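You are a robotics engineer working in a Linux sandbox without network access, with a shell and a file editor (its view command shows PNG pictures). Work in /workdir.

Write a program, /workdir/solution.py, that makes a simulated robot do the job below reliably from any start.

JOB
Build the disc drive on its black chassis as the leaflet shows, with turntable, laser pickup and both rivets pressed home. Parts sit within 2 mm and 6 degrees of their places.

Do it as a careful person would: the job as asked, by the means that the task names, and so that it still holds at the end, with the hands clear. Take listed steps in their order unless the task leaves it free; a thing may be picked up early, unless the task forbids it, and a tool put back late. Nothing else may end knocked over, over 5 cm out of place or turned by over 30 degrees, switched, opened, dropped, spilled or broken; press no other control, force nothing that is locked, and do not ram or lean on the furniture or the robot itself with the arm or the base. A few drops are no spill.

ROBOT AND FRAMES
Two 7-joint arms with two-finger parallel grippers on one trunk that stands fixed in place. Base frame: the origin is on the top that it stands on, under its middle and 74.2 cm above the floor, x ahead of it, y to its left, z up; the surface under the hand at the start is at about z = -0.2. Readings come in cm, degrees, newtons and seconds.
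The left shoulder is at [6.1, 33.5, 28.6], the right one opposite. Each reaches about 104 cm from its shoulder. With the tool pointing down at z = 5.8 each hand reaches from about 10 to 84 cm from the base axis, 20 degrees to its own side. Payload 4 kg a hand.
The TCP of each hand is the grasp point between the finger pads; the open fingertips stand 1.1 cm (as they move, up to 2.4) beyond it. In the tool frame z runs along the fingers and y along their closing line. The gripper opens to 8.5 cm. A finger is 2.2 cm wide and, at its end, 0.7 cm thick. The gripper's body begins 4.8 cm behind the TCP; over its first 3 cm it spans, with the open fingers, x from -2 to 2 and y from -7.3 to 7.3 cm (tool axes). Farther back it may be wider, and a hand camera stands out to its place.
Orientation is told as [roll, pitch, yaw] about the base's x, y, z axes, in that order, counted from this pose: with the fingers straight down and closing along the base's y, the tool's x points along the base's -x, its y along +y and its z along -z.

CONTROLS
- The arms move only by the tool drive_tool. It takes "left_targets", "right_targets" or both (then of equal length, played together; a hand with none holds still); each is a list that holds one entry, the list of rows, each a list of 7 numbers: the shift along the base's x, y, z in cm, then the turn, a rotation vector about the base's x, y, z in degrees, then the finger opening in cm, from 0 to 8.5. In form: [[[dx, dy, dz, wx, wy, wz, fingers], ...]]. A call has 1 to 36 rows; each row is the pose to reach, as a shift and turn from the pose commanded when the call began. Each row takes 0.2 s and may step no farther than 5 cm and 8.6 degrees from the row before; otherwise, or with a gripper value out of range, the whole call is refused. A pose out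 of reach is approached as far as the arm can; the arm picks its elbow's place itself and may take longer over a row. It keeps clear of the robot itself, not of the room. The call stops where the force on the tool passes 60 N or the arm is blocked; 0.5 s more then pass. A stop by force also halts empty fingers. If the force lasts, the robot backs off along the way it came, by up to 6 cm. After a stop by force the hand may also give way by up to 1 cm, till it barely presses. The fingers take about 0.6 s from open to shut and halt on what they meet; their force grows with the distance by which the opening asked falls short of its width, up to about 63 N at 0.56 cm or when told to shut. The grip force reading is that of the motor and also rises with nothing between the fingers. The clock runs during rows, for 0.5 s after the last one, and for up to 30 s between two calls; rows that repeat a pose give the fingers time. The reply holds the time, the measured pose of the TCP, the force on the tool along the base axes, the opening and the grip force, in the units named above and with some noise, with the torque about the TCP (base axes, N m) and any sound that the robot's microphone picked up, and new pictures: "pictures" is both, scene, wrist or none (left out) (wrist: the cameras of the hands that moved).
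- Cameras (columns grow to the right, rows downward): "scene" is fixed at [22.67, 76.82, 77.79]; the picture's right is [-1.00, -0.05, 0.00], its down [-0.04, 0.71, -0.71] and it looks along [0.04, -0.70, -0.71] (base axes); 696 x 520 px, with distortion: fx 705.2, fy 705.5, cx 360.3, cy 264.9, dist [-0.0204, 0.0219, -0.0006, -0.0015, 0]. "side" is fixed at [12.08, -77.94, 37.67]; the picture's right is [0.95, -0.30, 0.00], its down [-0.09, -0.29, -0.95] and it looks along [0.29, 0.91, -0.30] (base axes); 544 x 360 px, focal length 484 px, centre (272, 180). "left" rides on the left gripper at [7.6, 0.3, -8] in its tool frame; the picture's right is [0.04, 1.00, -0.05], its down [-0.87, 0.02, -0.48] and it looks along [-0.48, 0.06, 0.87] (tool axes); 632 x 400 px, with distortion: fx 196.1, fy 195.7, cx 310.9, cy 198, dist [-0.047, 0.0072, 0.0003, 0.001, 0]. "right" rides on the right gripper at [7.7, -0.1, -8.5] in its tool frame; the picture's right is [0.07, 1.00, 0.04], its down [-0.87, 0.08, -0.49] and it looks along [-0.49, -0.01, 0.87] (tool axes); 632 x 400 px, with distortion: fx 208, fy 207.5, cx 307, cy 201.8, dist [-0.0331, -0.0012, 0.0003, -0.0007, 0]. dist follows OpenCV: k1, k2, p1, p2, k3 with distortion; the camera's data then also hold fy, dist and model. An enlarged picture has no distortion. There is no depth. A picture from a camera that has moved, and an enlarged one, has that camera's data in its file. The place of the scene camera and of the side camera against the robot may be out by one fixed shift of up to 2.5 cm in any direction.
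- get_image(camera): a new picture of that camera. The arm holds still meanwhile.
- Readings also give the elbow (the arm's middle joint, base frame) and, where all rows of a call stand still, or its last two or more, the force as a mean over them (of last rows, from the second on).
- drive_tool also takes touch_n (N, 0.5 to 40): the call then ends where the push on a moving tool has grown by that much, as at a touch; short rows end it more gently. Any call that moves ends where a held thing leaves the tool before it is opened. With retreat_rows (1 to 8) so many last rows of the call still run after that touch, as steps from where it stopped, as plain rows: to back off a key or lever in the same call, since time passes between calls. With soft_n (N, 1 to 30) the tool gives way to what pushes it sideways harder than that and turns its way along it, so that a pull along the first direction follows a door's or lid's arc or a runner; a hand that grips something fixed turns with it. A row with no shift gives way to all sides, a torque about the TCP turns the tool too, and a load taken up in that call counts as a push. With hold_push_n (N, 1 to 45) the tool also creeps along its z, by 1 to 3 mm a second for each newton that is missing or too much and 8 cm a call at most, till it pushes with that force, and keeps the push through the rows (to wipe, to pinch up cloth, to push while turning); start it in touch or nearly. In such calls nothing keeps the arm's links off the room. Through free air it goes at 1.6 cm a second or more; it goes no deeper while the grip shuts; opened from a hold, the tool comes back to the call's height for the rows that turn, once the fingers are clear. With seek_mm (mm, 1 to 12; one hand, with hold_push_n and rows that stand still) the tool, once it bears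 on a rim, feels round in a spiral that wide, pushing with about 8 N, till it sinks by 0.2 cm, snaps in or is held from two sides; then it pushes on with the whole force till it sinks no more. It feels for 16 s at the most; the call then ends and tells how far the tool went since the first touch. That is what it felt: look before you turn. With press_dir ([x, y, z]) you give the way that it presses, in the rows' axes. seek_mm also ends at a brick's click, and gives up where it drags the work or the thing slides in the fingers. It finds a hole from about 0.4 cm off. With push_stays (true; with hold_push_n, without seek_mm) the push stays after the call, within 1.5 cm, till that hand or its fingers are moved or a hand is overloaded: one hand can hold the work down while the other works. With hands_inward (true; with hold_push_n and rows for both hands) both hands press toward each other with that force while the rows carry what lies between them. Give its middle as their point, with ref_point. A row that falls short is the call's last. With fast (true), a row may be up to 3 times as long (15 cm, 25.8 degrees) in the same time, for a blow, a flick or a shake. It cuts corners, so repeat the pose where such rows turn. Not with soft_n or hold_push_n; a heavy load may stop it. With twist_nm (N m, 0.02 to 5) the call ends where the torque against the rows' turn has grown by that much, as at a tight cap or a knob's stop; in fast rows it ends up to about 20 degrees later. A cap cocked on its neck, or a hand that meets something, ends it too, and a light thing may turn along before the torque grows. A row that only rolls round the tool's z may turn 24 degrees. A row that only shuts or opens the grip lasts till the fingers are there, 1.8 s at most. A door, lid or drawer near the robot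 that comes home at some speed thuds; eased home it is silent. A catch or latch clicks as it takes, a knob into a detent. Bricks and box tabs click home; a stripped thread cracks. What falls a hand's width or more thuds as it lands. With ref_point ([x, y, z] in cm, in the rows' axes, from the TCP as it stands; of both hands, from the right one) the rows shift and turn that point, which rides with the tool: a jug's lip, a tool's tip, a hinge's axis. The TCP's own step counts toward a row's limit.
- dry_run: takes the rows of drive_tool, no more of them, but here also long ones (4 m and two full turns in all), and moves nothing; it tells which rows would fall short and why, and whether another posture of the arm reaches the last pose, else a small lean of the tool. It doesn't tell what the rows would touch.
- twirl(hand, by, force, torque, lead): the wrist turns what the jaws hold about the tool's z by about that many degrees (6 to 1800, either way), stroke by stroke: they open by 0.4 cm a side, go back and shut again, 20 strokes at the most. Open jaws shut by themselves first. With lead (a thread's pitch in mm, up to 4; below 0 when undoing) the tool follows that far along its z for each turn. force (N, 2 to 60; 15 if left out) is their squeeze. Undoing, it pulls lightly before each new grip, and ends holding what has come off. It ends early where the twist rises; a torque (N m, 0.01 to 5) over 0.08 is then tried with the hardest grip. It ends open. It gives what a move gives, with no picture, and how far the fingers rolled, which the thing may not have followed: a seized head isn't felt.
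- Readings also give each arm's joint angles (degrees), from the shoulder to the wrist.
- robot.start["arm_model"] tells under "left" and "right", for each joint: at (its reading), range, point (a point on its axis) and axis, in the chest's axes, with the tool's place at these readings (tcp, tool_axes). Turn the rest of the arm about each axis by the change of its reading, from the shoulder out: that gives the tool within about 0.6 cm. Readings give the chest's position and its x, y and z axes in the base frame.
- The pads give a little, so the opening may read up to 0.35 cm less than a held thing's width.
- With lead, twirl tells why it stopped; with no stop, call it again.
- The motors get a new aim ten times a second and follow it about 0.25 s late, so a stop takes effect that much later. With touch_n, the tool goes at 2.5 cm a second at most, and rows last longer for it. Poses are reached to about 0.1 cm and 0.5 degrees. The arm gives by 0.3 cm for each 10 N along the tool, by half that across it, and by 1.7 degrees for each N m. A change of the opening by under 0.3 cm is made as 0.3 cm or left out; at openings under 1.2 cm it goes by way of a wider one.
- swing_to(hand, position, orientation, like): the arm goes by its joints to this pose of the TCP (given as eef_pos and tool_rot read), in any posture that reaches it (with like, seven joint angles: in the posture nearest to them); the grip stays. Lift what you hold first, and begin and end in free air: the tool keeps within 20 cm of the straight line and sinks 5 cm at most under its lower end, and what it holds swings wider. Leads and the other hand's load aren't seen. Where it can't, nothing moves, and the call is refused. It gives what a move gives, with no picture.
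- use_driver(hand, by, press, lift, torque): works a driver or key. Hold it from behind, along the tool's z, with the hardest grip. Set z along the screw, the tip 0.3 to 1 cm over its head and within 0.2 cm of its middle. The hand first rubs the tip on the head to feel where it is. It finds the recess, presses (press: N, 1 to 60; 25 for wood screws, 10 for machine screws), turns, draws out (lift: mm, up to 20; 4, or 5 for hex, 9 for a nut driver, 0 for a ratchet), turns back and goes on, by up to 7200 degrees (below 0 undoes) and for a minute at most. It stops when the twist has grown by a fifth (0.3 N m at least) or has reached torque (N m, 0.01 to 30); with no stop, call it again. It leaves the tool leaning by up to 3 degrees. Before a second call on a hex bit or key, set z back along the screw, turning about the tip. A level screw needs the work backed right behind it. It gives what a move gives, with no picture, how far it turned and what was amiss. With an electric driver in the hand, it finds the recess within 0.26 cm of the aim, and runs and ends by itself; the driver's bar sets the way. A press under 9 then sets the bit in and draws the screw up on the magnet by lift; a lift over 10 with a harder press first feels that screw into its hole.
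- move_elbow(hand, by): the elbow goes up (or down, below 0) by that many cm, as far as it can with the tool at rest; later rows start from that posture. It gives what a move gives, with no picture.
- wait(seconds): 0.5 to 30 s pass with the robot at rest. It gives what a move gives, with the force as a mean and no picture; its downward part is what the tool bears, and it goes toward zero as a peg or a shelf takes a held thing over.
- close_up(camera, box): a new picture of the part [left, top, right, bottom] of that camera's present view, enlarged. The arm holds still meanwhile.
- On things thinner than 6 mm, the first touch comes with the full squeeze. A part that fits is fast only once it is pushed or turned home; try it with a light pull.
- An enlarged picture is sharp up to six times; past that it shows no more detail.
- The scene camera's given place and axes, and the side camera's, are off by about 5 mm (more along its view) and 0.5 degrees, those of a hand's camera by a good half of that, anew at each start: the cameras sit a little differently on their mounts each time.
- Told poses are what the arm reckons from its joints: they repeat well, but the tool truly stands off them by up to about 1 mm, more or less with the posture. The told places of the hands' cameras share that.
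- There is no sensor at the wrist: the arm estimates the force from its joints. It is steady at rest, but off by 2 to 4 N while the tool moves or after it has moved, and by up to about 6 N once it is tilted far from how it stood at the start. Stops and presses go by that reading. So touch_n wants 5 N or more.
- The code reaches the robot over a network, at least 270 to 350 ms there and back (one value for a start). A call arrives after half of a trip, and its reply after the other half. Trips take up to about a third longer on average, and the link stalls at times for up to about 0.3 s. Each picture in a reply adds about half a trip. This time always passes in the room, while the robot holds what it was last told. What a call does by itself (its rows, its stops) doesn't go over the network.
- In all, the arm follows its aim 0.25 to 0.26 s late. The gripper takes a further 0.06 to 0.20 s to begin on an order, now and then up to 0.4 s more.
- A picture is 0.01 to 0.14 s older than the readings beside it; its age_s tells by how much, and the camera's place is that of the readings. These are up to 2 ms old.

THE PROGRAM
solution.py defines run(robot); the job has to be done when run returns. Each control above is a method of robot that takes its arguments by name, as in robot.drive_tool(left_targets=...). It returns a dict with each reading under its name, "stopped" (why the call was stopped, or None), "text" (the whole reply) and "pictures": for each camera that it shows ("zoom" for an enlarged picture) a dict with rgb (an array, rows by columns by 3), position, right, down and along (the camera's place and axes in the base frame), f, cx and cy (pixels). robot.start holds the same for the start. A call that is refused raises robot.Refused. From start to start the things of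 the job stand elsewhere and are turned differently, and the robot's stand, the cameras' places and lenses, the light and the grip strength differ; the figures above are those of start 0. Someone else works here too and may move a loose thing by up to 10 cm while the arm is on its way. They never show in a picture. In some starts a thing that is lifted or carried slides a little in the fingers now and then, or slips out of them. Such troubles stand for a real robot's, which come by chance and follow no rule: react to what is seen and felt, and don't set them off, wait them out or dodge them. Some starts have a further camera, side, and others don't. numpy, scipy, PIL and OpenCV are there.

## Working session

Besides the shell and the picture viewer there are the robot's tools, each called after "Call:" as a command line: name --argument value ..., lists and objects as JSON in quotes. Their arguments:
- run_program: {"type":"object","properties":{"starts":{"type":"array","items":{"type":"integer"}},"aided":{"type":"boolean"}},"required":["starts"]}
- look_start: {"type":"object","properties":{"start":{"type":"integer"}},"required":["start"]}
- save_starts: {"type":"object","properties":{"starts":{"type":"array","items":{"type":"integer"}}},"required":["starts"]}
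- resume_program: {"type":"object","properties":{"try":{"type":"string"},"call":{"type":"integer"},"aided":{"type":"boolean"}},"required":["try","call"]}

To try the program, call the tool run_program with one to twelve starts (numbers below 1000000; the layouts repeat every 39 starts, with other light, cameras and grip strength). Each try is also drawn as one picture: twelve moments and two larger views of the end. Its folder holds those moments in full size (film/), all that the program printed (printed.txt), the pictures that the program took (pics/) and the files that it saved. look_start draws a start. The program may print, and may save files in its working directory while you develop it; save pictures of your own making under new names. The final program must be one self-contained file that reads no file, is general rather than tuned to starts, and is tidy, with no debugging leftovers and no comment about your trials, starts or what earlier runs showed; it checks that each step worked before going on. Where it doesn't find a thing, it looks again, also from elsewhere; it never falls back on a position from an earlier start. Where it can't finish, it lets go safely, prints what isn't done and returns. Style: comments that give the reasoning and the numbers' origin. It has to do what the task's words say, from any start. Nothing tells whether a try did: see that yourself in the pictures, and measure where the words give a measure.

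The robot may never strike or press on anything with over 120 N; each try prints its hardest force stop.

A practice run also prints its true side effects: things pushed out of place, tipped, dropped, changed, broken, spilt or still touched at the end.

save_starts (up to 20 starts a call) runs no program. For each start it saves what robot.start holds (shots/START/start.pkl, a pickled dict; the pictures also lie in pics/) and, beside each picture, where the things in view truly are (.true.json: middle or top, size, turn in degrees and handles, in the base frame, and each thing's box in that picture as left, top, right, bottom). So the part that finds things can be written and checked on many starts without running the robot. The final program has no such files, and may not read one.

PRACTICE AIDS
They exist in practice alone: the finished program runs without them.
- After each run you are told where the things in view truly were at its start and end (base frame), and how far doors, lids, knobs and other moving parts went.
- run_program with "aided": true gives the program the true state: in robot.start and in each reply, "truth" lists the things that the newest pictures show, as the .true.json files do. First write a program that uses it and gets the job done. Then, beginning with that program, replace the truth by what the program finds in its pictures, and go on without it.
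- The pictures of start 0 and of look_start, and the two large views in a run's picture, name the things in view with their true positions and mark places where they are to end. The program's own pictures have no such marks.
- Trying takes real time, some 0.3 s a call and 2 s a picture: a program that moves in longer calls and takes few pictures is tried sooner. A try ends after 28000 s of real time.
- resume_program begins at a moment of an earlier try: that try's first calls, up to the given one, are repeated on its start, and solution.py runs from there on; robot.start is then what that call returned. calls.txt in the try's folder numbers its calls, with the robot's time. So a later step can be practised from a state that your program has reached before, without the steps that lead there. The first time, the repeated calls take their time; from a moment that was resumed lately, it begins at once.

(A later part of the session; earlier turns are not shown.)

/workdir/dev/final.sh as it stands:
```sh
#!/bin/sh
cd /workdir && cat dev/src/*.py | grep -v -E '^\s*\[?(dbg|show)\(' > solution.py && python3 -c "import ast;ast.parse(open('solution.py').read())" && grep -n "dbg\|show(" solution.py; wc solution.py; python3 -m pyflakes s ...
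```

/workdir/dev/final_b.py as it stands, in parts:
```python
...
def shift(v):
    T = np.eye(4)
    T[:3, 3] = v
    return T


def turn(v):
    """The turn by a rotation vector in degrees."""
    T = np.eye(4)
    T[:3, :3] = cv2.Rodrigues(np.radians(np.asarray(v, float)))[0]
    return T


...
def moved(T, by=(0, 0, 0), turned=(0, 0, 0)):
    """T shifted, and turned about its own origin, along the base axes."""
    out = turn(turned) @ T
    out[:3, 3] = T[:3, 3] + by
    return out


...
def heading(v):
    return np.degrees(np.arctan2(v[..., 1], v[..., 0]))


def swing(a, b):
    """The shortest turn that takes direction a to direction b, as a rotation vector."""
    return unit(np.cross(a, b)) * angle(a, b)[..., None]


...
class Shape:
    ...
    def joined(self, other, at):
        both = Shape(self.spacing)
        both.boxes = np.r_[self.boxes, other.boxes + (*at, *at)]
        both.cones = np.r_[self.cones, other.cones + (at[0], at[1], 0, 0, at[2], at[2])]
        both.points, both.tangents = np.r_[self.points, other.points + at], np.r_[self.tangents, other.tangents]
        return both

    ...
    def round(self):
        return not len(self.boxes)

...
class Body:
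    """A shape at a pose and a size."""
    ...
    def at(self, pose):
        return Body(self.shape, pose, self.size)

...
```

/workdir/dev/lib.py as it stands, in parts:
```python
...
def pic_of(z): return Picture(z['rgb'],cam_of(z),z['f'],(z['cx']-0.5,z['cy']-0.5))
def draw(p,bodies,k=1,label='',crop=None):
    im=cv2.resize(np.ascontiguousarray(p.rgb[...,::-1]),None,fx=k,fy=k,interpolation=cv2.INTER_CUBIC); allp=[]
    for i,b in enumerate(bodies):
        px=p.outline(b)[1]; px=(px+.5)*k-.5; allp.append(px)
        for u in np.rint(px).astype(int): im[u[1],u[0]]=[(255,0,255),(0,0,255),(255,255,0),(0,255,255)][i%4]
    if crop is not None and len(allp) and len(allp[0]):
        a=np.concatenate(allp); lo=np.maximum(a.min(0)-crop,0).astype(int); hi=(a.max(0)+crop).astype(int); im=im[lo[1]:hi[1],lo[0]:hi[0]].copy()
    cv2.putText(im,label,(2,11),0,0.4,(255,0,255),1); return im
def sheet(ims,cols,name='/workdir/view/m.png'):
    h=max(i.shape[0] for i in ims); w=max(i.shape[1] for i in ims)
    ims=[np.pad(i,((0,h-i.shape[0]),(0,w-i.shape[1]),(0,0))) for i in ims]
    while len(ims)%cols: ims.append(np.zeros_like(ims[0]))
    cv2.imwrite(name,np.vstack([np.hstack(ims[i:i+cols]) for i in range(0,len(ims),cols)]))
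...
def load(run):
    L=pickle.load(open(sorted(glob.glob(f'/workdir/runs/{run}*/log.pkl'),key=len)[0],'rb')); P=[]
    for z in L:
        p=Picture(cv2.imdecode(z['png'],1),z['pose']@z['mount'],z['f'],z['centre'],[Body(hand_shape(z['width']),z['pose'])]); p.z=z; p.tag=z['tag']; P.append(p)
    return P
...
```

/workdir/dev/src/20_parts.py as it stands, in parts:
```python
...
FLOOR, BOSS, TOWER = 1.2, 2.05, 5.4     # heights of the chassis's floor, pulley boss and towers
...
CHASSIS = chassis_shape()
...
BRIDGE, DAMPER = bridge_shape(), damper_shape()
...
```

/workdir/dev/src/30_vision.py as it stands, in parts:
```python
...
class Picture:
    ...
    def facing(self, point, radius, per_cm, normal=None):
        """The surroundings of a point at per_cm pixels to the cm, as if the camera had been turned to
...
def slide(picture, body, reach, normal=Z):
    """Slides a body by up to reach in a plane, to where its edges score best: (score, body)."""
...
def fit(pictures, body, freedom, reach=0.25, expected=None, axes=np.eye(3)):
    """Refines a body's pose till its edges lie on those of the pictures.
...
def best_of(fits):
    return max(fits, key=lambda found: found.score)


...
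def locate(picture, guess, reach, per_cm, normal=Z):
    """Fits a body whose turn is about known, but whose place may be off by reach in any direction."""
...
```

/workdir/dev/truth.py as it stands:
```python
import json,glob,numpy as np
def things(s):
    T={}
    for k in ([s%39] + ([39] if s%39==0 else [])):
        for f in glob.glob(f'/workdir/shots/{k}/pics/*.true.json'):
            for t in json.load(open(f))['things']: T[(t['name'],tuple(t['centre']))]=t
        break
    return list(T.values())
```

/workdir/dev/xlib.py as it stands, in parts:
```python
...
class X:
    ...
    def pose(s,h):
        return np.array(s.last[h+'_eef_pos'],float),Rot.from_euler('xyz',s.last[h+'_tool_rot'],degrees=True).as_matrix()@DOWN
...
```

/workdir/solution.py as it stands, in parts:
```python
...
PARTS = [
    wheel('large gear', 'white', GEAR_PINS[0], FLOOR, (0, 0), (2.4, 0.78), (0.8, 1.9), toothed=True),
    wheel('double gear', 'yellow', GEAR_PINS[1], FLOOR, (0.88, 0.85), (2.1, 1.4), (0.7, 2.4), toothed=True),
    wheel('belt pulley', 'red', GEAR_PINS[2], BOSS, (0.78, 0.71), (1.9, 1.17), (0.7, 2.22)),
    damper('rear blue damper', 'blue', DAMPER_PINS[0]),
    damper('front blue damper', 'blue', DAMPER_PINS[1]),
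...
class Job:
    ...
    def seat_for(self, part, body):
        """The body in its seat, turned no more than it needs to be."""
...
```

```bash
cd /workdir && cat > /tmp/t.py <<'EOF'
exec(open('/workdir/dev/lib.py').read())
import PIL.Image
def raw(run,n):
    f=f'/workdir/runs/{run}/pics/{n:03d}_zoom'
    z=json.load(open(f+'.json')); z['rgb']=np.array(PIL.Image.open(f+'.png').convert('RGB')); return z
p=pic_of(raw('041_start323',18))
best=best_of(locate(p,Body(CHASSIS,shift((34.3,6.3,0.7))@turn(-87*Z),s),1.5,11) for s in (0.95,1.0,1.05))
print(best.match,best.score,best.body.size,best.body.pose[:3,3],heading(best.body.pose[:3,0]))
ch=best.body; ch=ch.at(moved(ch.pose,turned=swing(ch.axis,Z)))
known=Body(CHASSIS.joined(BRIDGE,(0,0,TOWER)),ch.pose,ch.size)
ims=[]
for n in (586,748,918):
  for off,yw in (((0,0,0),0),((3,-2,0),9),((-2,3,0),-8)):
    k=known.at(moved(known.pose,off,yw*Z))
    picture=pic_of(raw('041_start323',n)); t=time.time()
    view = picture.facing(k.middle, k.radius + 5, 9, Z)
    sc, slid = max((slide(view, k.at(moved(k.pose, turned=yaw * Z)), 5) for yaw in range(-15, 16)), key=lambda entry: entry[0])
    fs=[fit([picture], body, (0.3, 0.3, 0.1, 0.1, 0.1, 1)) for body in (k, slid)]
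    print(n,round(sc),[(round(f.match,2),round(f.score)) for f in fs],fs[1].body.pose[:3,3],heading(fs[1].body.pose[:3,0]).round(1),round(time.time()-t,1))
  ims.append(draw(picture,[fs[1].body]))
sheet(ims,2)
EOF
OMP_NUM_THREADS=1 python3 /tmp/t.py
```

```text
0.7036571032952471 941.8129113716999 1.05 [34.46  6.34 -0.56] -87.03869352207455
586 1075 [(np.float64(0.2), -342), (np.float64(0.43), 299)] [33.51  5.33 -0.59] -84.7 0.7
586 1012 [(np.float64(0.09), -633), (np.float64(0.4), 182)] [33.42  5.27 -0.66] -85.6 0.7
586 919 [(np.float64(0.11), -639), (np.float64(0.45), 339)] [33.53  5.2  -0.54] -84.7 0.7
748 1062 [(np.float64(0.2), -350), (np.float64(0.43), 304)] [33.5   5.36 -0.61] -84.7 0.7
748 977 [(np.float64(0.08), -613), (np.float64(0.4), 176)] [33.43  5.28 -0.69] -85.3 0.7
748 912 [(np.float64(0.1), -637), (np.float64(0.42), 272)] [33.51  5.2  -0.54] -84.7 0.7
918 1093 [(np.float64(0.2), -336), (np.float64(0.44), 312)] [33.51  5.36 -0.61] -84.7 0.7
918 971 [(np.float64(0.08), -643), (np.float64(0.4), 196)] [33.41  5.3  -0.67] -85.6 0.7
918 924 [(np.float64(0.11), -649), (np.float64(0.43), 303)] [33.5   5.21 -0.69] -84.8 0.7
```

View /workdir/view/m.png

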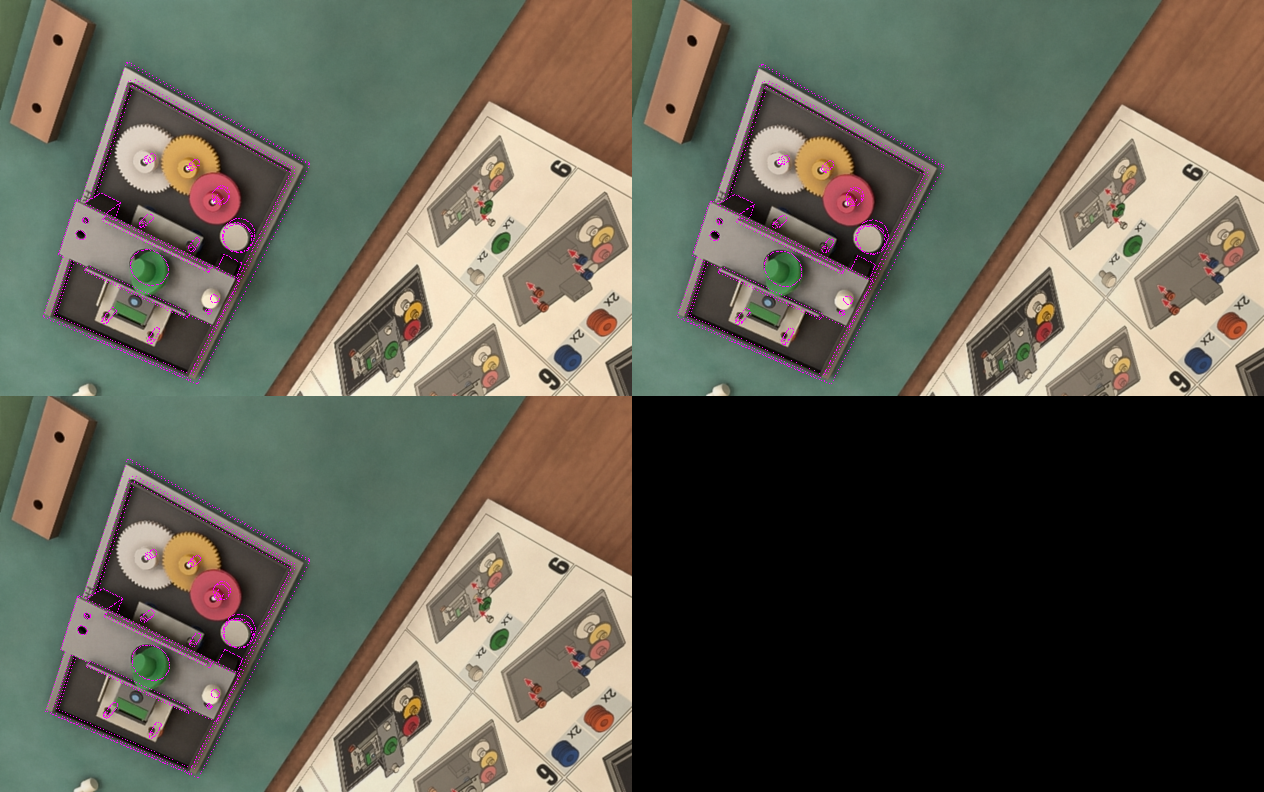

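```bash
cd /workdir; sed -i 's/PARTS\[12:14\]/PARTS[11:13]/' dev/mc2.py dev/mc3.py; cat dev/mc3.py
```

```text
# Monte Carlo over start-like poses, incl. off the board / leaning on its edge.  mc2.py FIRST LAST [regex]  (or list:a,b,c)
import sys; B=sys.argv[1:]; sys.argv=['x','0','0']
exec(open('dev/mc.py').read())
seeds=map(int,B[0].split(',')) if ',' in B[0] else range(int(B[0]),int(B[1]))
for seed in seeds:
    rng=np.random.default_rng(seed); s=(seed//2)%39
    try: room,ch=fake_room(s)
    except IndexError: continue
    k=12+seed%2; part=PARTS[k]
    seat=lambda p:Body(p.shape,ch.pose@shift(np.multiply(p.seat,ch.size)),ch.size)
    for p in PARTS[:k]: room.things[p]=seat(p)
    board=room.things['board']; lo,hi=BOARD.bounds
    for _ in range(5000):
        xy=rng.uniform((-32,-20),(32,14)); edge=np.r_[lo[:2]-xy,xy-hi[:2]]; e=edge.argmax(); out=edge[e]
        b=Body(part.shape,turn(rng.uniform(0,360)*Z)@turn(90*Y*(part.shape is RIVET or part.soft and rng.random()<.3)),ch.size)
        c=b.world(com(part.shape)); b=b.at(moved(b.pose,ch.world((*xy,0))-(*c[:2],b.lowest)))
        if out>0:
            n=ch.pose[:3,:3]@[(-1,0,0),(0,-1,0),(1,0,0),(0,1,0)][e]; b0=b
            for t in range(0,41):
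                b=b0.at(shift(b0.middle)@turn(t*np.cross(Z,n))@shift(-b0.middle)@b0.pose); b=b.at(moved(b.pose,(room.table-b.lowest)*Z))
                if board.distance(b.world(b.shape.points)).min()>-0.01: break
            else: continue
            if t>25 or t and part.soft: continue
        pts=b.world(b.shape.points); sp=room.space(pts+.15*Z,part).min()
        if sp<0.3 or room.things['stands'].distance(pts).min()<2: continue
        if out>-1 or sp<1.5 or seed%3: break
    room.things[part]=b; st='%d L%d %s at %s base %s gap %.1f '%(seed,s,part.name,xy.round(1),b.middle[:2].round(),sp); t0=time.time()
    for j in range(5):
        b=room.things[part]; st+='t%d '%round(angle(b.axis,Z)); p=plan_move(room,part,seat_goals(part,seat(part)))
        if p: st+='OK c%.0f'%p.cost; break
        p=plan_move(room,part,resting_goals(room,part,b))
        if p:
            b=b.at(p.place.pose@inv(p.pick.pose)@b.pose); st+='S%s(%d c%d w%.1f) '%(p.arm.side[0],round(angle(b.axis,Z)),p.cost,p.width); room.arm=p.arm
            b=settle(b); room.things[part]=b.at(moved(b.pose,(ch.pose[2,3]-b.lowest)*Z)); continue
        q=plan_nudge(room,part)
        if not q:
            nb=[o for o in PARTS[k+1:] if o in room.things and room.things[o].distance(b.middle[None])[0]<4]
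            if nb: room.things.pop(nb[0]); st+='CLEAR '; continue
            st+='NONE axis %s'%(b.axis@ch.pose[:3,:3]).round(2); break
        st+='N '; room.things[part]=b.at(moved(b.pose,change(*q[2:])[:3]))
    else: st+='LOOP'
    print(st,'%.0fs'%(time.time()-t0),flush=True)
```

```bash
cd /workdir && sed -i 's/k=12+seed%2/k=11+seed%2/' dev/mc3.py && grep -n "PARTS\|name" dev/mc.py dev/plantest.py | head -20; (OMP_NUM_THREADS=1 timeout 560 python3 dev/mc3.py 0 70 > /tmp/a.txt 2>&1 &) ; sleep 3; OMP_NUM_THREADS=1 timeout 560 python3 dev/mc3.py 70 140 > /tmp/b.txt 2>&1; cat /tmp/a.txt /tmp/b.txt | wc -l; cat /tmp/a.txt /tmp/b.txt | grep -v -E "gap [0-9.]+ t[0-9]+ OK" | cut -c1-170
```

```text
dev/mc.py:23:    C=[i for i,p in enumerate(PARTS) if re.search(A[2] if len(A)>2 else '',p.name)]; k=C[rng.integers(len(C))]; part=PARTS[k]
dev/mc.py:25:    for p in PARTS[:k]: room.things[p]=seat(p)
dev/mc.py:31:    room.things[part]=b; st='%d %s at %s '%(s,part.name,xy.round()); t0=time.time()
dev/plantest.py:2:def kind(p): return {'damper':'rubber damper','rivet':'push rivet','turntable':'disc turntable'}.get(p.name.split()[-1],p.name)
dev/plantest.py:9:    for part in PARTS:
dev/plantest.py:10:        c=[t for t in T if t['name']==kind(part)]
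dev/plantest.py:15:if __name__=='__main__':
dev/plantest.py:21:    for part in PARTS:
dev/plantest.py:23:        if part in room.things and re.search(sys.argv[1],part.name):
dev/plantest.py:24:            st=part.name.split()[-1][:4]+' '
113
0 L0 rear rivet at [-30.9   7.7] base [38. 38.] gap 10.7 t90 Sl(90 c12 w1.4) t90 OK c21 13s
1 L0 front rivet at [ 0.8 12.3] base [47.  5.] gap 1.6 t90 Sr(90 c8 w1.4) t90 OK c19 9s
3 L1 front rivet at [  5.3 -16.8] base [ 18. -13.] gap 7.1 t106 Sl(90 c13 w1.2) t90 OK c22 11s
5 L2 front rivet at [19.5  7.5] base [ 43. -37.] gap 6.4 t90 Sr(90 c8 w1.3) t90 OK c23 7s
11 L5 front rivet at [-23.8  -3. ] base [30. 20.] gap 11.1 t90 Sr(90 c8 w1.2) t90 OK c23 14s
12 L6 rear rivet at [ 22.9 -19.9] base [ 15. -38.] gap 3.0 t90 Sl(90 c15 w1.3) t90 OK c22 11s
13 L6 front rivet at [23.3  9.1] base [ 44. -39.] gap 5.5 t90 Sr(90 c8 w1.3) t90 OK c23 5s
15 L7 front rivet at [12.3  7.7] base [ 43. -12.] gap 0.4 t90 Sr(90 c8 w1.4) t90 OK c21 10s
16 L8 rear rivet at [24.  9.] base [ 47. -26.] gap 5.1 t90 Sr(90 c7 w1.4) t90 OK c21 8s
17 L8 front rivet at [ 22.1 -14.5] base [ 23. -26.] gap 10.7 t90 Sl(90 c9 w1.4) t90 OK c21 8s
21 L10 front rivet at [ 31.5 -12.9] base [ 26. -46.] gap 13.8 t90 Sr(90 c10 w1.3) t90 OK c23 7s
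22 L11 rear rivet at [22.5  8.5] base [ 44. -16.] gap 5.9 t90 Sr(90 c8 w1.3) t90 OK c22 8s
24 L12 rear rivet at [ 23.9 -17.1] base [ 22. -28.] gap 9.8 t90 Sl(90 c14 w2.3) t90 OK c23 13s
25 L12 front rivet at [-21.7 -20. ] base [14. 15.] gap 10.3 t90 Sr(90 c8 w1.3) t90 OK c25 11s
30 L15 rear rivet at [  6.2 -16.8] base [18. -9.] gap 9.1 t90 Sl(90 c15 w1.4) t90 OK c21 19s
31 L15 front rivet at [ 25.8 -17.7] base [ 20. -30.] gap 3.4 t90 Sl(90 c12 w1.4) t90 OK c21 9s
34 L17 rear rivet at [-31.7   9.7] base [46. 22.] gap 11.9 t90 Sr(90 c8 w1.4) t90 OK c20 9s
37 L18 front rivet at [13.1  2.5] base [ 40. -15.] gap 1.0 t90 Sr(90 c11 w1.3) t90 OK c21 12s
42 L21 rear rivet at [ 12.6 -16.8] base [ 19. -18.] gap 6.8 t90 Sl(90 c12 w1.4) t90 OK c20 15s
46 L23 rear rivet at [ 7.8 11.8] base [ 40. -26.] gap 2.9 t90 Sr(90 c8 w1.2) t90 OK c28 7s
48 L24 rear rivet at [ 28.9 -17.5] base [ 15. -29.] gap 2.9 t90 Sl(90 c16 w1.2) t90 OK c22 13s
53 L26 front rivet at [-31.3   4.4] base [42. 12.] gap 14.9 t90 Sr(90 c8 w1.3) t90 OK c24 5s
54 L27 rear rivet at [  5.  -17.1] base [20. -8.] gap 6.9 t106 Sl(90 c12 w1.2) t90 OK c21 9s
59 L29 front rivet at [-31.6  13.1] base [49. 16.] gap 9.9 t90 Sr(90 c8 w1.3) t90 OK c23 7s
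63 L31 front rivet at [ 3.8 13.7] base [ 49. -20.] gap 1.0 t90 Sr(90 c11 w2.4) t90 OK c25 9s
67 L33 front rivet at [-13.    0.3] base [36. -2.] gap 0.8 t90 Sr(90 c11 w1.2) t90 OK c24 9s
68 L34 rear rivet at [-1.   8.8] base [ 45. -23.] gap 0.6 t90 Sr(90 c13 w2.3) t90 OK c23 12s
69 L34 front rivet at [ 15.  -17.7] base [ 20. -41.] gap 8.3 t90 Sr(90 c13 w1.3) t90 OK c25 9s
70 L35 rear rivet at [29.8  5.2] base [ 39. -34.] gap 8.9 t90 Sr(90 c17 w2.2) t90 OK c21 18s
71 L35 front rivet at [-15.8  -2.1] base [33. 11.] gap 3.6 t90 Sr(90 c8 w1.3) t90 OK c25 20s
72 L36 rear rivet at [  4.7 -18.2] base [ 13. -17.] gap 2.2 t90 Sl(90 c11 w1.3) t90 OK c24 11s
73 L36 front rivet at [-0.5 -9.7] base [ 22. -12.] gap 1.7 t90 Sl(90 c12 w2.3) t90 OK c22 13s
77 L38 front rivet at [18.3 -1.3] base [ 33. -23.] gap 0.8 t90 Sl(90 c12 w2.2) t90 OK c20 13s
79 L0 front rivet at [ 26.9 -17.6] base [ 18. -26.] gap 5.5 t90 Sl(90 c10 w1.4) t90 OK c21 11s
81 L1 front rivet at [ -2.2 -16.7] base [18. -6.] gap 1.7 t90 N t90 N t90 N t90 N t90 N LOOP 180s
84 L3 rear rivet at [-5.4 -9.5] base [20.  9.] gap 0.9 t90 Sr(90 c23 w0.6) t90 OK c25 33s
85 L3 front rivet at [-1.4  9.9] base [39.  5.] gap 1.9 t90 Sr(90 c10 w2.3) t90 OK c27 15s
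87 L4 front rivet at [-28.9 -17.1] base [15. 27.] gap 3.2 t90 Sr(90 c10 w1.2) t90 OK c23 10s
89 L5 front rivet at [-30.7  -1.6] base [31. 26.] gap 15.8 t90 Sr(90 c11 w2.2) t90 OK c23 14s
96 L9 rear rivet at [-26.4 -18.1] base [16. 23.] gap 5.0 t90 Sr(90 c10 w1.3) t90 OK c21 7s
97 L9 front rivet at [ 30.6 -13.9] base [ 25. -33.] gap 12.3 t90 Sl(90 c10 w1.3) t90 OK c22 9s
98 L10 rear rivet at [28.4  8.9] base [ 47. -43.] gap 5.7 t90 Sr(90 c7 w1.3) t90 OK c20 6s
99 L10 front rivet at [30.2  0.9] base [ 40. -44.] gap 13.0 t90 N t90 Sr(90 c13 w2.3) t90 OK c23 29s
103 L12 front rivet at [23.1  9.2] base [ 47. -25.] gap 5.5 t90 Sr(90 c8 w1.3) t90 OK c25 11s
106 L14 rear rivet at [-2.3 12.8] base [45. -4.] gap 1.6 t90 Sr(90 c7 w1.4) t90 OK c22 8s
107 L14 front rivet at [-5.4 13.6] base [46. -1.] gap 0.9 t90 Sr(90 c11 w2.4) t90 OK c21 11s
109 L15 front rivet at [2.8 8.6] base [45. -2.] gap 0.6 t90 Sr(90 c9 w2.5) t90 OK c23 14s
113 L17 front rivet at [-27.5 -14.9] base [19. 19.] gap 11.2 t90 Sr(90 c7 w1.4) t90 OK c23 6s
115 L18 front rivet at [12.9  0.5] base [ 38. -14.] gap 1.1 t90 Sr(90 c12 w2.3) t90 OK c23 14s
```

```bash
cd /workdir && sed "s/st+='N '; room/st+='N '; print(b.middle,b.axis,ch.local(b.middle),change(*q[2:])[:3],q[0].side,awkwardness(room,b),flush=True); room/" dev/mc3.py > /tmp/mc4.py && OMP_NUM_THREADS=1 timeout 500 python3 /tmp/mc4.py 81,99
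```

```text
[18.35 -6.27 -0.34] [-0.18  0.98  0.  ] [ -1.84 -16.59  -0.25] [ 0. -4.  0.] left 6.561238200841739
[ 18.35 -10.27  -0.34] [-0.18  0.98  0.  ] [  2.38 -16.3   -0.25] [0. 2. 0.] left 6.561238200841739
[18.35 -8.27 -0.34] [-0.18  0.98  0.  ] [  0.27 -16.45  -0.25] [ 0. -2.  0.] left 6.561238200841739
[ 18.35 -10.27  -0.34] [-0.18  0.98  0.  ] [  2.38 -16.3   -0.25] [0. 2. 0.] left 6.561238200841739
[18.35 -8.27 -0.34] [-0.18  0.98  0.  ] [  0.27 -16.45  -0.25] [ 0. -2.  0.] left 6.561238200841739
81 L1 front rivet at [ -2.2 -16.7] base [18. -6.] gap 1.7 t90 N t90 N t90 N t90 N t90 N LOOP 181s
[ 40.02 -44.4    0.45] [-0.91 -0.42  0.  ] [30.08  1.27 -0.25] [6. 0. 0.] right 8.387089044866048
99 L10 front rivet at [30.2  0.9] base [ 40. -44.] gap 13.0 t90 N t90 Sr(90 c13 w2.3) t90 OK c23 30s
```

```bash
cd /workdir && cat dev/build.sh && sh dev/build.sh && cat >> solution.py <<'EOF'

_install = Job.install
def _spoilt(self, part):
    if part.name in ('belt pulley', 'front rivet'):
        s = 1 if part.name == 'belt pulley' else -1
        self.room.things['chassis'] = self.chassis = self.chassis.at(moved(self.chassis.pose, (0.7 * s, 0.7, 0), 2 * s * Z))
        self.room.things.update({p: self.seat_for(p, b) for p, b in self.room.things.items() if p in PARTS and p not in self.survey.loose})
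    return _install(self, part)
Job.install = _spoilt
EOF
tail -60 solution.py | head -50
```

```text
#!/bin/sh
cd /workdir && cat dev/src/*.py dev/trace.py > solution.py && python3 -c "import ast;ast.parse(open('solution.py').read())"
_LOG=[]; _TXT=open('log.txt','w'); _T0=_time.time()
def dbg(*a):
    print(*[np.round(x,2).tolist() if isinstance(x,(np.ndarray,float,np.floating)) else x for x in a],file=_TXT,flush=True)
class _Tr:
    def __init__(s,r): s.r=r; s.start=r.start; s.Refused=r.Refused; s.n=0; s.clock=0
    def __getattr__(s,k):
        def f(**kw):
            try: r=getattr(s.r,k)(**kw)
            except s.Refused as e: dbg('   REFUSED',k,e); raise
            s.n+=1
            if k in('close_up','get_image'): return r
            if k=='dry_run': dbg('  #%d dry'%s.n,r['text'][:300]); return r
            h=kw.get('hand') or ('left' if 'left_targets' in kw else 'right'); rows=kw.get(h+'_targets',[[[]]])[0]; s.clock=r['clock']
            ex={a:b for a,b in r.items() if not a.startswith(('left','right','chest','text','clock','pictures','truth','stopped','stops so'))}
            dbg('  #%d %.0f/%.0fs'%(s.n,r['clock'],_time.time()-_T0),h[0],k[:5],len(rows),{a:b for a,b in kw.items() if 'targets' not in a and a!='hand'} or '',r[h+'_eef_pos'],r[h+'_tool_rot'],'F',r[h+'_force'],'w',r[h+'_width'],r[h+'_gripper_force'],'q',[int(v) for v in r[h+'_joint angles']],(r['stopped'] or '')[:160],ex or '')
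            return r
        return f
_look=Arm.look
def _look2(self,point,radius,*a,**k):
    p=_look(self,point,radius,*a,**k)
    if p is not None:
        p.index=len(_LOG)
        _LOG.append(dict(n=self.robot.n,side=self.side,pose=self.pose,told=self.told_mount,mount=self.mount,f=p.f,centre=p.centre,png=cv2.imencode('.png',p.rgb)[1],width=self.width,point=np.array(point),tag=_TAG[0]))
    return p
def show(p,*bodies):
    import sys
    _LOG[p.index].setdefault('px',[]).extend(p.outline(b)[1].astype(np.float16) for b in bodies); _LOG[p.index]['tag']=_TAG[0]+':'+sys._getframe(1).f_code.co_name
    _LOG[p.index].setdefault('bodies',[]).extend((b.pose,b.size) for b in bodies)
_att=Job.bring
def _att2(self,part,*a,**k): _TAG[0]=part.name; return _att(self,part,*a,**k)
Job.bring=_att2
_gr=Survey.grounded
def _gr2(self,pics,body,*a,**k):
    b=_gr(self,pics,body,*a,**k); dbg('grounded',change(body.pose,b.pose))
    for p in pics: show(p,b)
    return b
Survey.grounded=_gr2
_sc=Survey.scan
def _sc2(self,*a,**k):
    m=self.missing(); t=_time.time(); _sc(self,*a,**k); dbg('scan',a[0],a[1:],'%.0fs'%(_time.time()-t),[(p.name,self.room.things[p].middle.round(1).tolist()) for p in m if p in self.room.things])
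Survey.scan=_sc2
_lo=lay_out
def lay_out(room,c): dbg('lay_out',c.pose[:3,3],heading(c.pose[:3,0]),round(c.size,4),change(room.arm.told_mount,room.arm.mount),room.arm.gains); _lo(room,c)
_fl=find_leaflet
def find_leaflet(room): _fl(room); b=room.things['leaflet']; dbg('leaflet',b.shape is LEAFLET_BULK,room.things['chassis'].local(b.pose[:3,3]),b.size)
_TAG=['']
Arm.look=_look2
_run=run
def run(robot):
    try: _run(_Tr(robot))
```

Call:
run_program --starts '[323,326,327,328]'

```text
start 323: the program ran to its end; ended at 1057 s after 565 calls; force stops 0; side effects: none; picture: runs/042_start323/film.png
truly, at the start (base frame, cm): rubber damper middle [15.3, 28.5, 0.1], turned 92.0 degrees; rubber damper middle [21.3, 33.3, 0.9], turned -143.0 degrees; rubber damper middle [40.0, 37.5, 0.0], turned -174.0 degrees; rubber damper middle [17.0, 33.2, 0.9], turned -93.0 degrees; motor frame middle [41.3, -12.0, 1.1], turned 92.0 degrees; large gear middle [46.8, 33.4, 1.1], turned 54.0 degrees; double gear middle [41.3, 27.7, 1.4], turned 127.0 degrees; belt pulley middle [23.4, 0.6, 1.3], turned 69.0 degrees; clamp bridge middle [24.3, -12.9, 0.7], turned 177.0 degrees; disc clamper middle [30.8, 27.4, 1.2], turned 136.0 degrees; laser pickup middle [28.1, -23.3, 0.9], turned 31.0 degrees; disc turntable middle [33.5, -12.6, 0.8], turned -144.0 degrees; push rivet middle [32.1, 23.1, 0.8], turned 169.0 degrees; push rivet middle [21.3, 19.6, 0.8], turned 149.0 degrees; drive chassis middle [34.3, 6.3, 3.2], turned -87.0 degrees; teal job board middle [33.3, 6.3, 0.6], turned -87.0 degrees
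truly, at the end (base frame, cm): rubber damper middle [32.2, 8.0, 2.1], turned -93.0 degrees; rubber damper middle [36.2, 8.2, 2.1], turned 60.0 degrees; rubber damper middle [36.8, -1.1, 2.1], turned -131.0 degrees; rubber damper middle [32.7, -1.3, 2.1], turned -97.0 degrees; motor frame middle [34.5, 3.5, 3.7], turned -87.0 degrees; large gear middle [30.6, 12.3, 2.3], turned 55.0 degrees; double gear middle [33.6, 13.7, 2.6], turned 104.0 degrees; belt pulley middle [36.3, 12.7, 3.3], turned 105.0 degrees; clamp bridge middle [34.4, 6.3, 6.2], turned 93.0 degrees; disc clamper middle [34.4, 6.3, 6.3], turned 119.0 degrees; laser pickup middle [34.6, 1.9, 4.4], turned -88.0 degrees; disc turntable middle [34.4, 6.3, 4.5], turned -131.0 degrees; push rivet middle [39.6, 6.6, 5.9], turned -121.0 degrees; push rivet middle [29.1, 6.0, 5.9], turned -137.0 degrees; yellow signal plug middle [44.3, -67.2, -0.2], turned 45.0 degrees; red signal plug middle [44.7, -70.9, -0.2], turned 93.0 degrees
Trying again: the belt pulley didn't stay in its seat.
Trying again: the front rivet doesn't go in.
The drive is built.

start 326: the program ran to its end; ended at 1210 s after 646 calls; force stops 0; side effects: none; picture: runs/042_start326/film.png
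truly, at the start (base frame, cm): rubber damper middle [19.6, 20.4, 0.8], turned -47.0 degrees; rubber damper middle [19.7, 23.0, 0.8], turned -20.0 degrees; rubber damper middle [27.3, 9.7, 0.8], turned -18.0 degrees; rubber damper middle [36.5, 21.6, 0.8], turned 10.0 degrees; motor frame middle [36.7, -25.7, 1.0], turned -168.0 degrees; large gear middle [46.6, 22.1, 1.0], turned 94.0 degrees; double gear middle [41.4, 14.5, 1.3], turned 173.0 degrees; belt pulley middle [33.4, 15.2, 1.2], turned -149.0 degrees; clamp bridge middle [15.7, -21.4, 0.6], turned 177.0 degrees; disc clamper middle [25.9, -22.3, 1.1], turned 45.0 degrees; laser pickup middle [32.0, -34.3, 0.8], turned 101.0 degrees; disc turntable middle [25.5, -30.6, 0.7], turned -126.0 degrees; push rivet middle [22.7, 10.1, 0.7], turned -23.0 degrees; push rivet middle [22.4, 14.3, 0.7], turned -81.0 degrees; drive chassis middle [31.6, -4.9, 3.2], turned -97.0 degrees; disc drive leaflet middle [57.2, -10.0, 11.9], turned -96.0 degrees
truly, at the end (base frame, cm): rubber damper middle [33.9, -3.3, 2.0], turned -81.0 degrees; rubber damper middle [29.8, -2.8, 2.0], turned 53.0 degrees; rubber damper middle [32.8, -12.8, 2.0], turned -8.0 degrees; rubber damper middle [28.7, -12.3, 2.0], turned 2.0 degrees; motor frame middle [31.3, -7.8, 3.7], turned -96.0 degrees; large gear middle [28.8, 1.9, 2.3], turned 102.0 degrees; double gear middle [32.1, 2.8, 2.5], turned -179.0 degrees; belt pulley middle [34.7, 1.2, 3.3], turned -139.0 degrees; clamp bridge middle [31.6, -4.9, 6.2], turned -96.0 degrees; disc clamper middle [31.6, -4.9, 6.4], turned 60.0 degrees; laser pickup middle [31.1, -9.5, 4.4], turned -96.0 degrees; disc turntable middle [31.6, -4.9, 4.5], turned -105.0 degrees; push rivet middle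 [37.0, -5.5, 5.9], turned 22.0 degrees; push rivet middle [26.2, -4.3, 5.9], turned 49.0 degrees; small disc player middle [47.2, -61.6, 2.4], turned -97.0 degrees; white signal plug middle [27.7, -68.2, -0.4], turned 74.0 degrees
Trying again: the belt pulley didn't stay in its seat.
Trying again: the turntable isn't where it was.
Trying again: the right hand stopped on its way: stopped in row 10 (right hand): the held thing left the tool; the commanded pose is now the measured one.
Trying again: the front rivet didn't stay in its seat.
Trying again: the right hand stopped on its way: stopped in row 4 (right hand): the arm was blocked (arm near the robot's body); the commanded pose is now the measured one.
The drive is built.

start 327: the program ran to its end; ended at 980 s after 542 calls; force stops 0; side effects: none; picture: runs/042_start327/film.png
truly, at the start (base frame, cm): rubber damper middle [22.1, -3.6, 1.5], turned -102.0 degrees; rubber damper middle [31.9, 25.6, 1.5], turned 148.0 degrees; rubber damper middle [21.4, 14.1, 1.5], turned 26.0 degrees; rubber damper middle [30.3, 14.6, 1.5], turned 106.0 degrees; motor frame middle [45.9, -20.6, 1.7], turned -109.0 degrees; large gear middle [42.4, 26.9, 1.7], turned -97.0 degrees; double gear middle [45.6, 17.0, 2.0], turned -170.0 degrees; belt pulley middle [34.6, 20.9, 1.9], turned 4.0 degrees; clamp bridge middle [26.6, -21.4, 1.3], turned -175.0 degrees; disc clamper middle [25.4, -31.6, 1.8], turned 99.0 degrees; laser pickup middle [51.8, -23.3, 1.5], turned 153.0 degrees; disc turntable middle [34.8, -26.9, 1.4], turned -120.0 degrees; push rivet middle [46.0, 30.7, 1.4], turned 67.0 degrees; push rivet middle [18.4, 15.4, 1.4], turned -67.0 degrees; disc drive leaflet middle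 [61.6, 1.6, 12.4], turned -85.0 degrees; drive chassis middle [35.8, -0.5, 3.9], turned -84.0 degrees
truly, at the end (base frame, cm): rubber damper middle [37.7, 1.6, 2.7], turned 170.0 degrees; rubber damper middle [33.5, 1.2, 2.7], turned -147.0 degrees; rubber damper middle [34.5, -8.6, 2.7], turned 33.0 degrees; rubber damper middle [38.7, -8.2, 2.7], turned 109.0 degrees; motor frame middle [36.1, -3.5, 4.5], turned -84.0 degrees; large gear middle [31.5, 5.8, 3.0], turned -96.0 degrees; double gear middle [34.7, 7.3, 3.3], turned -174.0 degrees; belt pulley middle [37.6, 6.3, 4.1], turned -9.0 degrees; clamp bridge middle [35.8, -0.5, 7.1], turned -84.0 degrees; disc clamper middle [35.8, -0.5, 7.2], turned 129.0 degrees; laser pickup middle [36.3, -5.2, 5.2], turned -84.0 degrees; disc turntable middle [35.8, -0.5, 5.3], turned -129.0 degrees; push rivet middle [30.3, -1.1, 6.8], turned 135.0 degrees; push rivet middle [41.3, 0.1, 6.8], turned 165.0 degrees; white signal lead middle [38.0, -64.7, 0.3]; yellow signal plug middle [43.3, -71.4, 0.3], turned 77.0 degrees
Trying again: the belt pulley didn't stay in its seat.
Trying again: the front rivet doesn't go in.
The drive is built.

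start 328: the program ran to its end; ended at 1197 s after 641 calls; force stops 0; side effects: none; picture: runs/042_start328/film.png
truly, at the start (base frame, cm): rubber damper middle [17.2, 13.5, 1.3], turned -172.0 degrees; rubber damper middle [24.9, 29.3, 1.3], turned -70.0 degrees; rubber damper middle [21.7, 26.9, 1.3], turned -95.0 degrees; rubber damper middle [26.8, 17.3, 1.3], turned -108.0 degrees; motor frame middle [42.1, -20.6, 1.5], turned 67.0 degrees; large gear middle [40.5, 27.3, 1.6], turned -50.0 degrees; double gear middle [38.0, 15.9, 1.8], turned 78.0 degrees; belt pulley middle [33.0, 21.7, 1.7], turned -145.0 degrees; clamp bridge middle [24.6, -20.2, 1.1], turned 41.0 degrees; disc clamper middle [21.9, -1.7, 1.6], turned -39.0 degrees; laser pickup middle [40.5, -29.2, 1.3], turned -115.0 degrees; disc turntable middle [29.6, -31.0, 0.9], turned 74.0 degrees; push rivet middle [13.3, -0.3, 0.3], turned -4.0 degrees; push rivet middle [17.4, 33.3, 0.3], turned -12.0 degrees; drive chassis middle [33.3, 0.2, 3.7], turned -87.0 degrees; disc drive leaflet middle [59.5, 3.1, 12.8], turned -86.0 degrees
truly, at the end (base frame, cm): rubber damper middle [35.3, 2.2, 2.5], turned -100.0 degrees; rubber damper middle [31.1, 1.9, 2.5], turned -140.0 degrees; rubber damper middle [31.6, -7.6, 2.5], turned -91.0 degrees; rubber damper middle [35.7, -7.3, 2.5], turned -104.0 degrees; motor frame middle [33.5, -2.7, 4.2], turned -87.0 degrees; large gear middle [29.4, 6.5, 2.8], turned -76.0 degrees; double gear middle [32.5, 7.9, 3.1], turned 85.0 degrees; belt pulley middle [35.3, 6.8, 3.8], turned 44.0 degrees; clamp bridge middle [33.3, 0.2, 6.7], turned 93.0 degrees; disc clamper middle [33.2, 0.2, 6.9], turned -3.0 degrees; laser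 pickup middle [33.6, -4.3, 5.0], turned -87.0 degrees; disc turntable middle [33.3, 0.2, 5.0], turned 161.0 degrees; push rivet middle [38.7, 0.5, 6.4], turned 97.0 degrees; push rivet middle [27.9, -0.1, 6.4], turned -44.0 degrees; yellow signal plug middle [40.6, -67.4, 0.2], turned 62.0 degrees; yellow signal plug middle [40.9, -71.7, 0.2], turned 58.0 degrees
Trying again: the belt pulley didn't stay in its seat.
Trying again: the front rivet didn't stay in its seat.
Trying again: the front rivet doesn't show between the fingers.
The drive is built.
```

```bash
cd /workdir && sh dev/final.sh; grep -h "^assembly" runs/042_*/log.txt; grep -n -B28 -A14 "arm was blocked" runs/042_start326/log.txt | cut -c1-260 | head -70
```

```text
  2087  13809 108962 solution.py
python3.13: No module named pyflakes
assembly 0.72 942.3 [-0.73, -0.7, 0.05, -0.0, 0.03, -2.04]
assembly 0.7 934.75 [0.72, -0.65, 0.06, 0.12, -0.03, 1.98]
assembly 0.61 699.58 [-0.72, -0.81, 0.02, -0.04, -0.01, -2.05]
assembly 0.58 593.47 [-0.01, -0.01, 0.05, 0.0, -0.01, 0.01]
assembly 0.72 922.0 [-0.12, 0.15, -0.0, 0.07, -0.0, -0.08]
assembly 0.61 714.19 [0.83, -0.85, 0.05, -0.01, 0.02, 2.21]
assembly 0.7 846.31 [-0.12, 0.1, -0.07, 0.02, 0.03, -0.2]
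assembly 0.71 887.8 [-0.71, -0.74, -0.04, -0.02, 0.0, -2.05]
assembly 0.68 867.07 [0.75, -0.7, -0.09, -0.02, 0.02, 2.25]
assembly 0.72 882.39 [-0.61, -0.65, 0.09, 0.01, 0.02, -2.04]
assembly 0.72 948.41 [0.82, -0.65, 0.04, 0.05, 0.04, 1.91]
assembly 0.73 976.6 [0.01, 0.04, 0.04, 0.02, 0.04, 0.01]
756-gripped 2.39 2.41 18.0
757-in hand 0.68 0.85 32.1 [-0.01, -0.02, -0.01, -0.01, 0.01, -0.68]
758-in hand 0.67 0.84 33.95 [-0.01, -0.02, -0.02, -1.09, 0.02, -0.45]
759-  #532 999/1190s r drive 3  [21.3, -1.05, 5.38] [1.5, 8.8, 127.4] F [-0.2, -0.6, 0.7] w 2.41 18.6 q [88, 35, 25, 118, -12, 35, -108]  
760-  #533 1002/1193s r drive 10  [30.47, 12.52, 7.1] [2.3, -4.6, -164.0] F [-0.7, -0.7, 0.5] w 2.41 18.3 q [60, 45, 0, 84, -1, 55, -43]  
761-  #534 1004/1194s r drive 5  [32.37, 15.23, 4.49] [-0.2, -5.9, -150.0] F [-0.1, -0.5, 0.5] w 2.41 18.1 q [57, 51, -4, 76, 0, 56, -30]  
762-  #535 1007/1197s r drive 9 {'touch_n': 7} [32.34, 15.18, 2.72] [-0.1, -5.9, -150.0] F [0.4, 0.3, 2.1] w 2.41 18.1 q [57, 53, -4, 77, 0, 54, -30]  
763-  #536 1008/1199s r drive 1  [32.35, 15.19, 2.72] [-0.1, -5.9, -150.0] F [0.4, 0.3, 1.9] w 3.41 0.0 q [57, 53, -4, 77, 0, 54, -30]  
764-  #537 1010/1200s r drive 3  [32.39, 15.18, 6.25] [-0.2, -5.9, -150.0] F [-0.4, -1.5, -1.0] w 3.41 0.1 q [56, 50, -4, 76, 0, 58, -30]  
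765-  #538 1011/1201s r drive 2  [27.62, 12.98, 12.52] [-0.1, -0.1, -150.1] F [0.7, 0.2, 0.0] w 8.52 0.0 q [62, 37, -3, 88, 2, 53, -36]  
766-inspect 0.67 0.83 53.05
767-  #540 1014/1203s r drive 3  [23.62, 13.02, 10.18] [11.4, 18.8, -148.0] F [0.0, 0.5, 1.6] w 8.52 0.1 q [91, 37, 14, 101, 20, 40, -65]  
768-inspect 0.71 0.86 123.57
769-grounded [0.01, -0.01, -0.1, -1.53, -0.88, 0.03]
770-lies [31.89, 14.91, 0.69] 88.1 0.98
771-plan True 24.81 right 16.1 72.04 0.76
772-  #542 1022/1214s r drive 1  [23.57, 13.06, 10.13] [11.4, 18.8, -148.1] F [0.8, 0.6, 1.5] w 2.31 0.0 q [91, 37, 14, 101, 20, 40, -66]  
773-  #543 1025/1216s r drive 11  [29.57, 13.78, 6.57] [-8.9, -4.0, 148.3] F [-0.4, -0.1, 1.8] w 2.31 0.0 q [65, 39, 6, 99, -14, 32, -80]  
774-  #544 1027/1217s r drive 6  [32.47, 13.85, 4.85] [0.2, -16.3, 120.0] F [-1.8, -0.3, 1.0] w 2.31 0.0 q [53, 44, 3, 94, -29, 38, -88]  
775-before grip 0.75 0.89 71.95 [-0.01, -0.02, -0.01, 0.08, 0.04, 0.13]
776-  #546 1030/1219s r drive 8 {'touch_n': 7} [32.5, 13.85, 2.67] [0.1, -16.1, 120.0] F [0.4, -0.6, 1.3] w 2.31 0.0 q [53, 47, 2, 95, -30, 35, -87]  
777-  #547 1031/1221s r drive 1  [32.5, 13.84, 2.68] [0.1, -16.1, 120.0] F [-0.3, -0.4, 1.6] w 1.33 16.7 q [53, 47, 2, 95, -30, 35, -87]  
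778-gripped 1.35 1.33 16.7
779-in hand 0.46 0.71 11.11 [-0.01, 0.02, -0.08, 0.05, 0.03, 0.04]
780-in hand 0.5 0.69 13.78 [-0.03, 0.06, -0.05, 1.74, 1.0, 0.07]
781-  #549 1033/1225s r drive 3  [32.49, 13.89, 5.3] [0.1, -16.1, 120.1] F [0.8, 0.7, -0.1] w 1.33 16.5 q [54, 44, 4, 94, -29, 38, -89]  
782-  #550 1037/1230s r drive 13  [25.2, -2.23, 11.83] [-1.3, 50.5, 132.5] F [-1.4, -1.5, 2.0] w 1.33 17.0 q [104, 48, 27, 100, 20, 67, -139]  
783-  #551 1038/1234s r move_ 1 {'by': 2.5073853761687275} [25.22, -2.27, 11.76] [-1.2, 50.3, 132.4] F [-2.1, 0.0, 1.4] w 1.33 16.4 q [95, 46, 14, 100, 28, 71, -148]  
784:  #552 1040/1239s r drive 4  [24.98, -2.78, 10.35] [-0.9, 67.4, 133.1] F [-0.8, 0.9, 1.5] w 1.33 16.8 q [101, 60, 16, 93, 30, 81, -151] stopped in row 4 (right hand): the arm was blocked (arm near the robot's body); the commanded pose is now the measured o
785:TROUBLE the right hand stopped on its way: stopped in row 4 (right hand): the arm was blocked (arm near the robot's body); the commanded pose is now the measured one
786-  #553 1042/1243s r drive 4  [24.96, -2.84, 13.39] [-0.8, 67.3, 133.1] F [-1.5, -0.2, 0.8] w 1.33 16.9 q [101, 56, 17, 94, 30, 83, -150]  
787-  #554 1046/1247s r drive 15  [31.45, 14.61, 4.82] [-13.1, 12.4, 124.6] F [0.6, -1.1, 1.8] w 1.33 16.3 q [81, 46, 15, 92, 9, 39, -132]  
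788-  #555 1049/1250s r drive 9 {'touch_n': 7} [31.42, 14.5, 3.13] [-13.0, 12.5, 124.6] F [-0.6, 0.6, 1.5] w 1.33 16.9 q [81, 48, 16, 92, 9, 37, -132]  
789-  #556 1050/1251s r drive 1  [31.42, 14.55, 3.15] [-12.9, 12.6, 124.6] F [-0.6, 0.9, 0.9] w 2.56 0.1 q [81, 48, 16, 92, 9, 37, -132]  
790-  #557 1052/1252s r drive 3  [31.36, 14.55, 6.68] [-12.8, 12.6, 124.6] F [-0.8, -1.2, -0.2] w 2.56 0.0 q [81, 45, 16, 91, 9, 41, -131]  
791-== front rivet 2
792-  #558 1054/1253s r drive 6  [30.38, -2.1, 24.8] [-0.4, 0.0, 120.2] F [0.1, 0.1, 2.2] w 8.52 0.1 q [59, 14, 9, 100, -2, 64, -108]  
793-assembly 0.7 846.31 [-0.12, 0.1, -0.07, 0.02, 0.03, -0.2]
794-  #560 1060/1258s r drive 17  [38.49, -65.51, 35.93] [0.1, 0.0, 134.8] F [-0.3, 0.4, 0.8] w 8.52 0.1 q [-26, 21, 28, 72, -9, 88, 8]  
795-  #561 1062/1260s r drive 5  [35.61, -45.46, 33.72] [-19.1, -10.3, 151.6] F [-0.1, -0.2, 1.5] w 8.52 0.0 q [-22, 10, 20, 94, -19, 91, 14]  
796-scan [36.56, -32.7, -0.02] (14, False) 1s [('disc clamper', [26.3, -22.8, 1.3])]
797-  #563 1065/1263s r drive 5  [38.58, -65.43, 35.96] [0.2, 0.0, 135.0] F [-0.3, 0.8, 0.6] w 8.52 0.1 q [-25, 21, 30, 72, -10, 88, 9]  
798-  #564 1070/1265s l drive 16  [47.89, 4.19, 34.57] [12.8, 5.5, 158.3] F [2.1, 0.9, -0.4] w 8.52 0.1 q [9, 24, -28, 73, 0, 77, -12]  
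799-  #565 1072/1267s l drive 10  [16.16, -19.43, 33.64] [11.1, 18.9, 121.7] F [3.6, -0.3, -1.5] w 8.52 0.1 q [47, 20, -40, 85, 13, 57, -28]  
```

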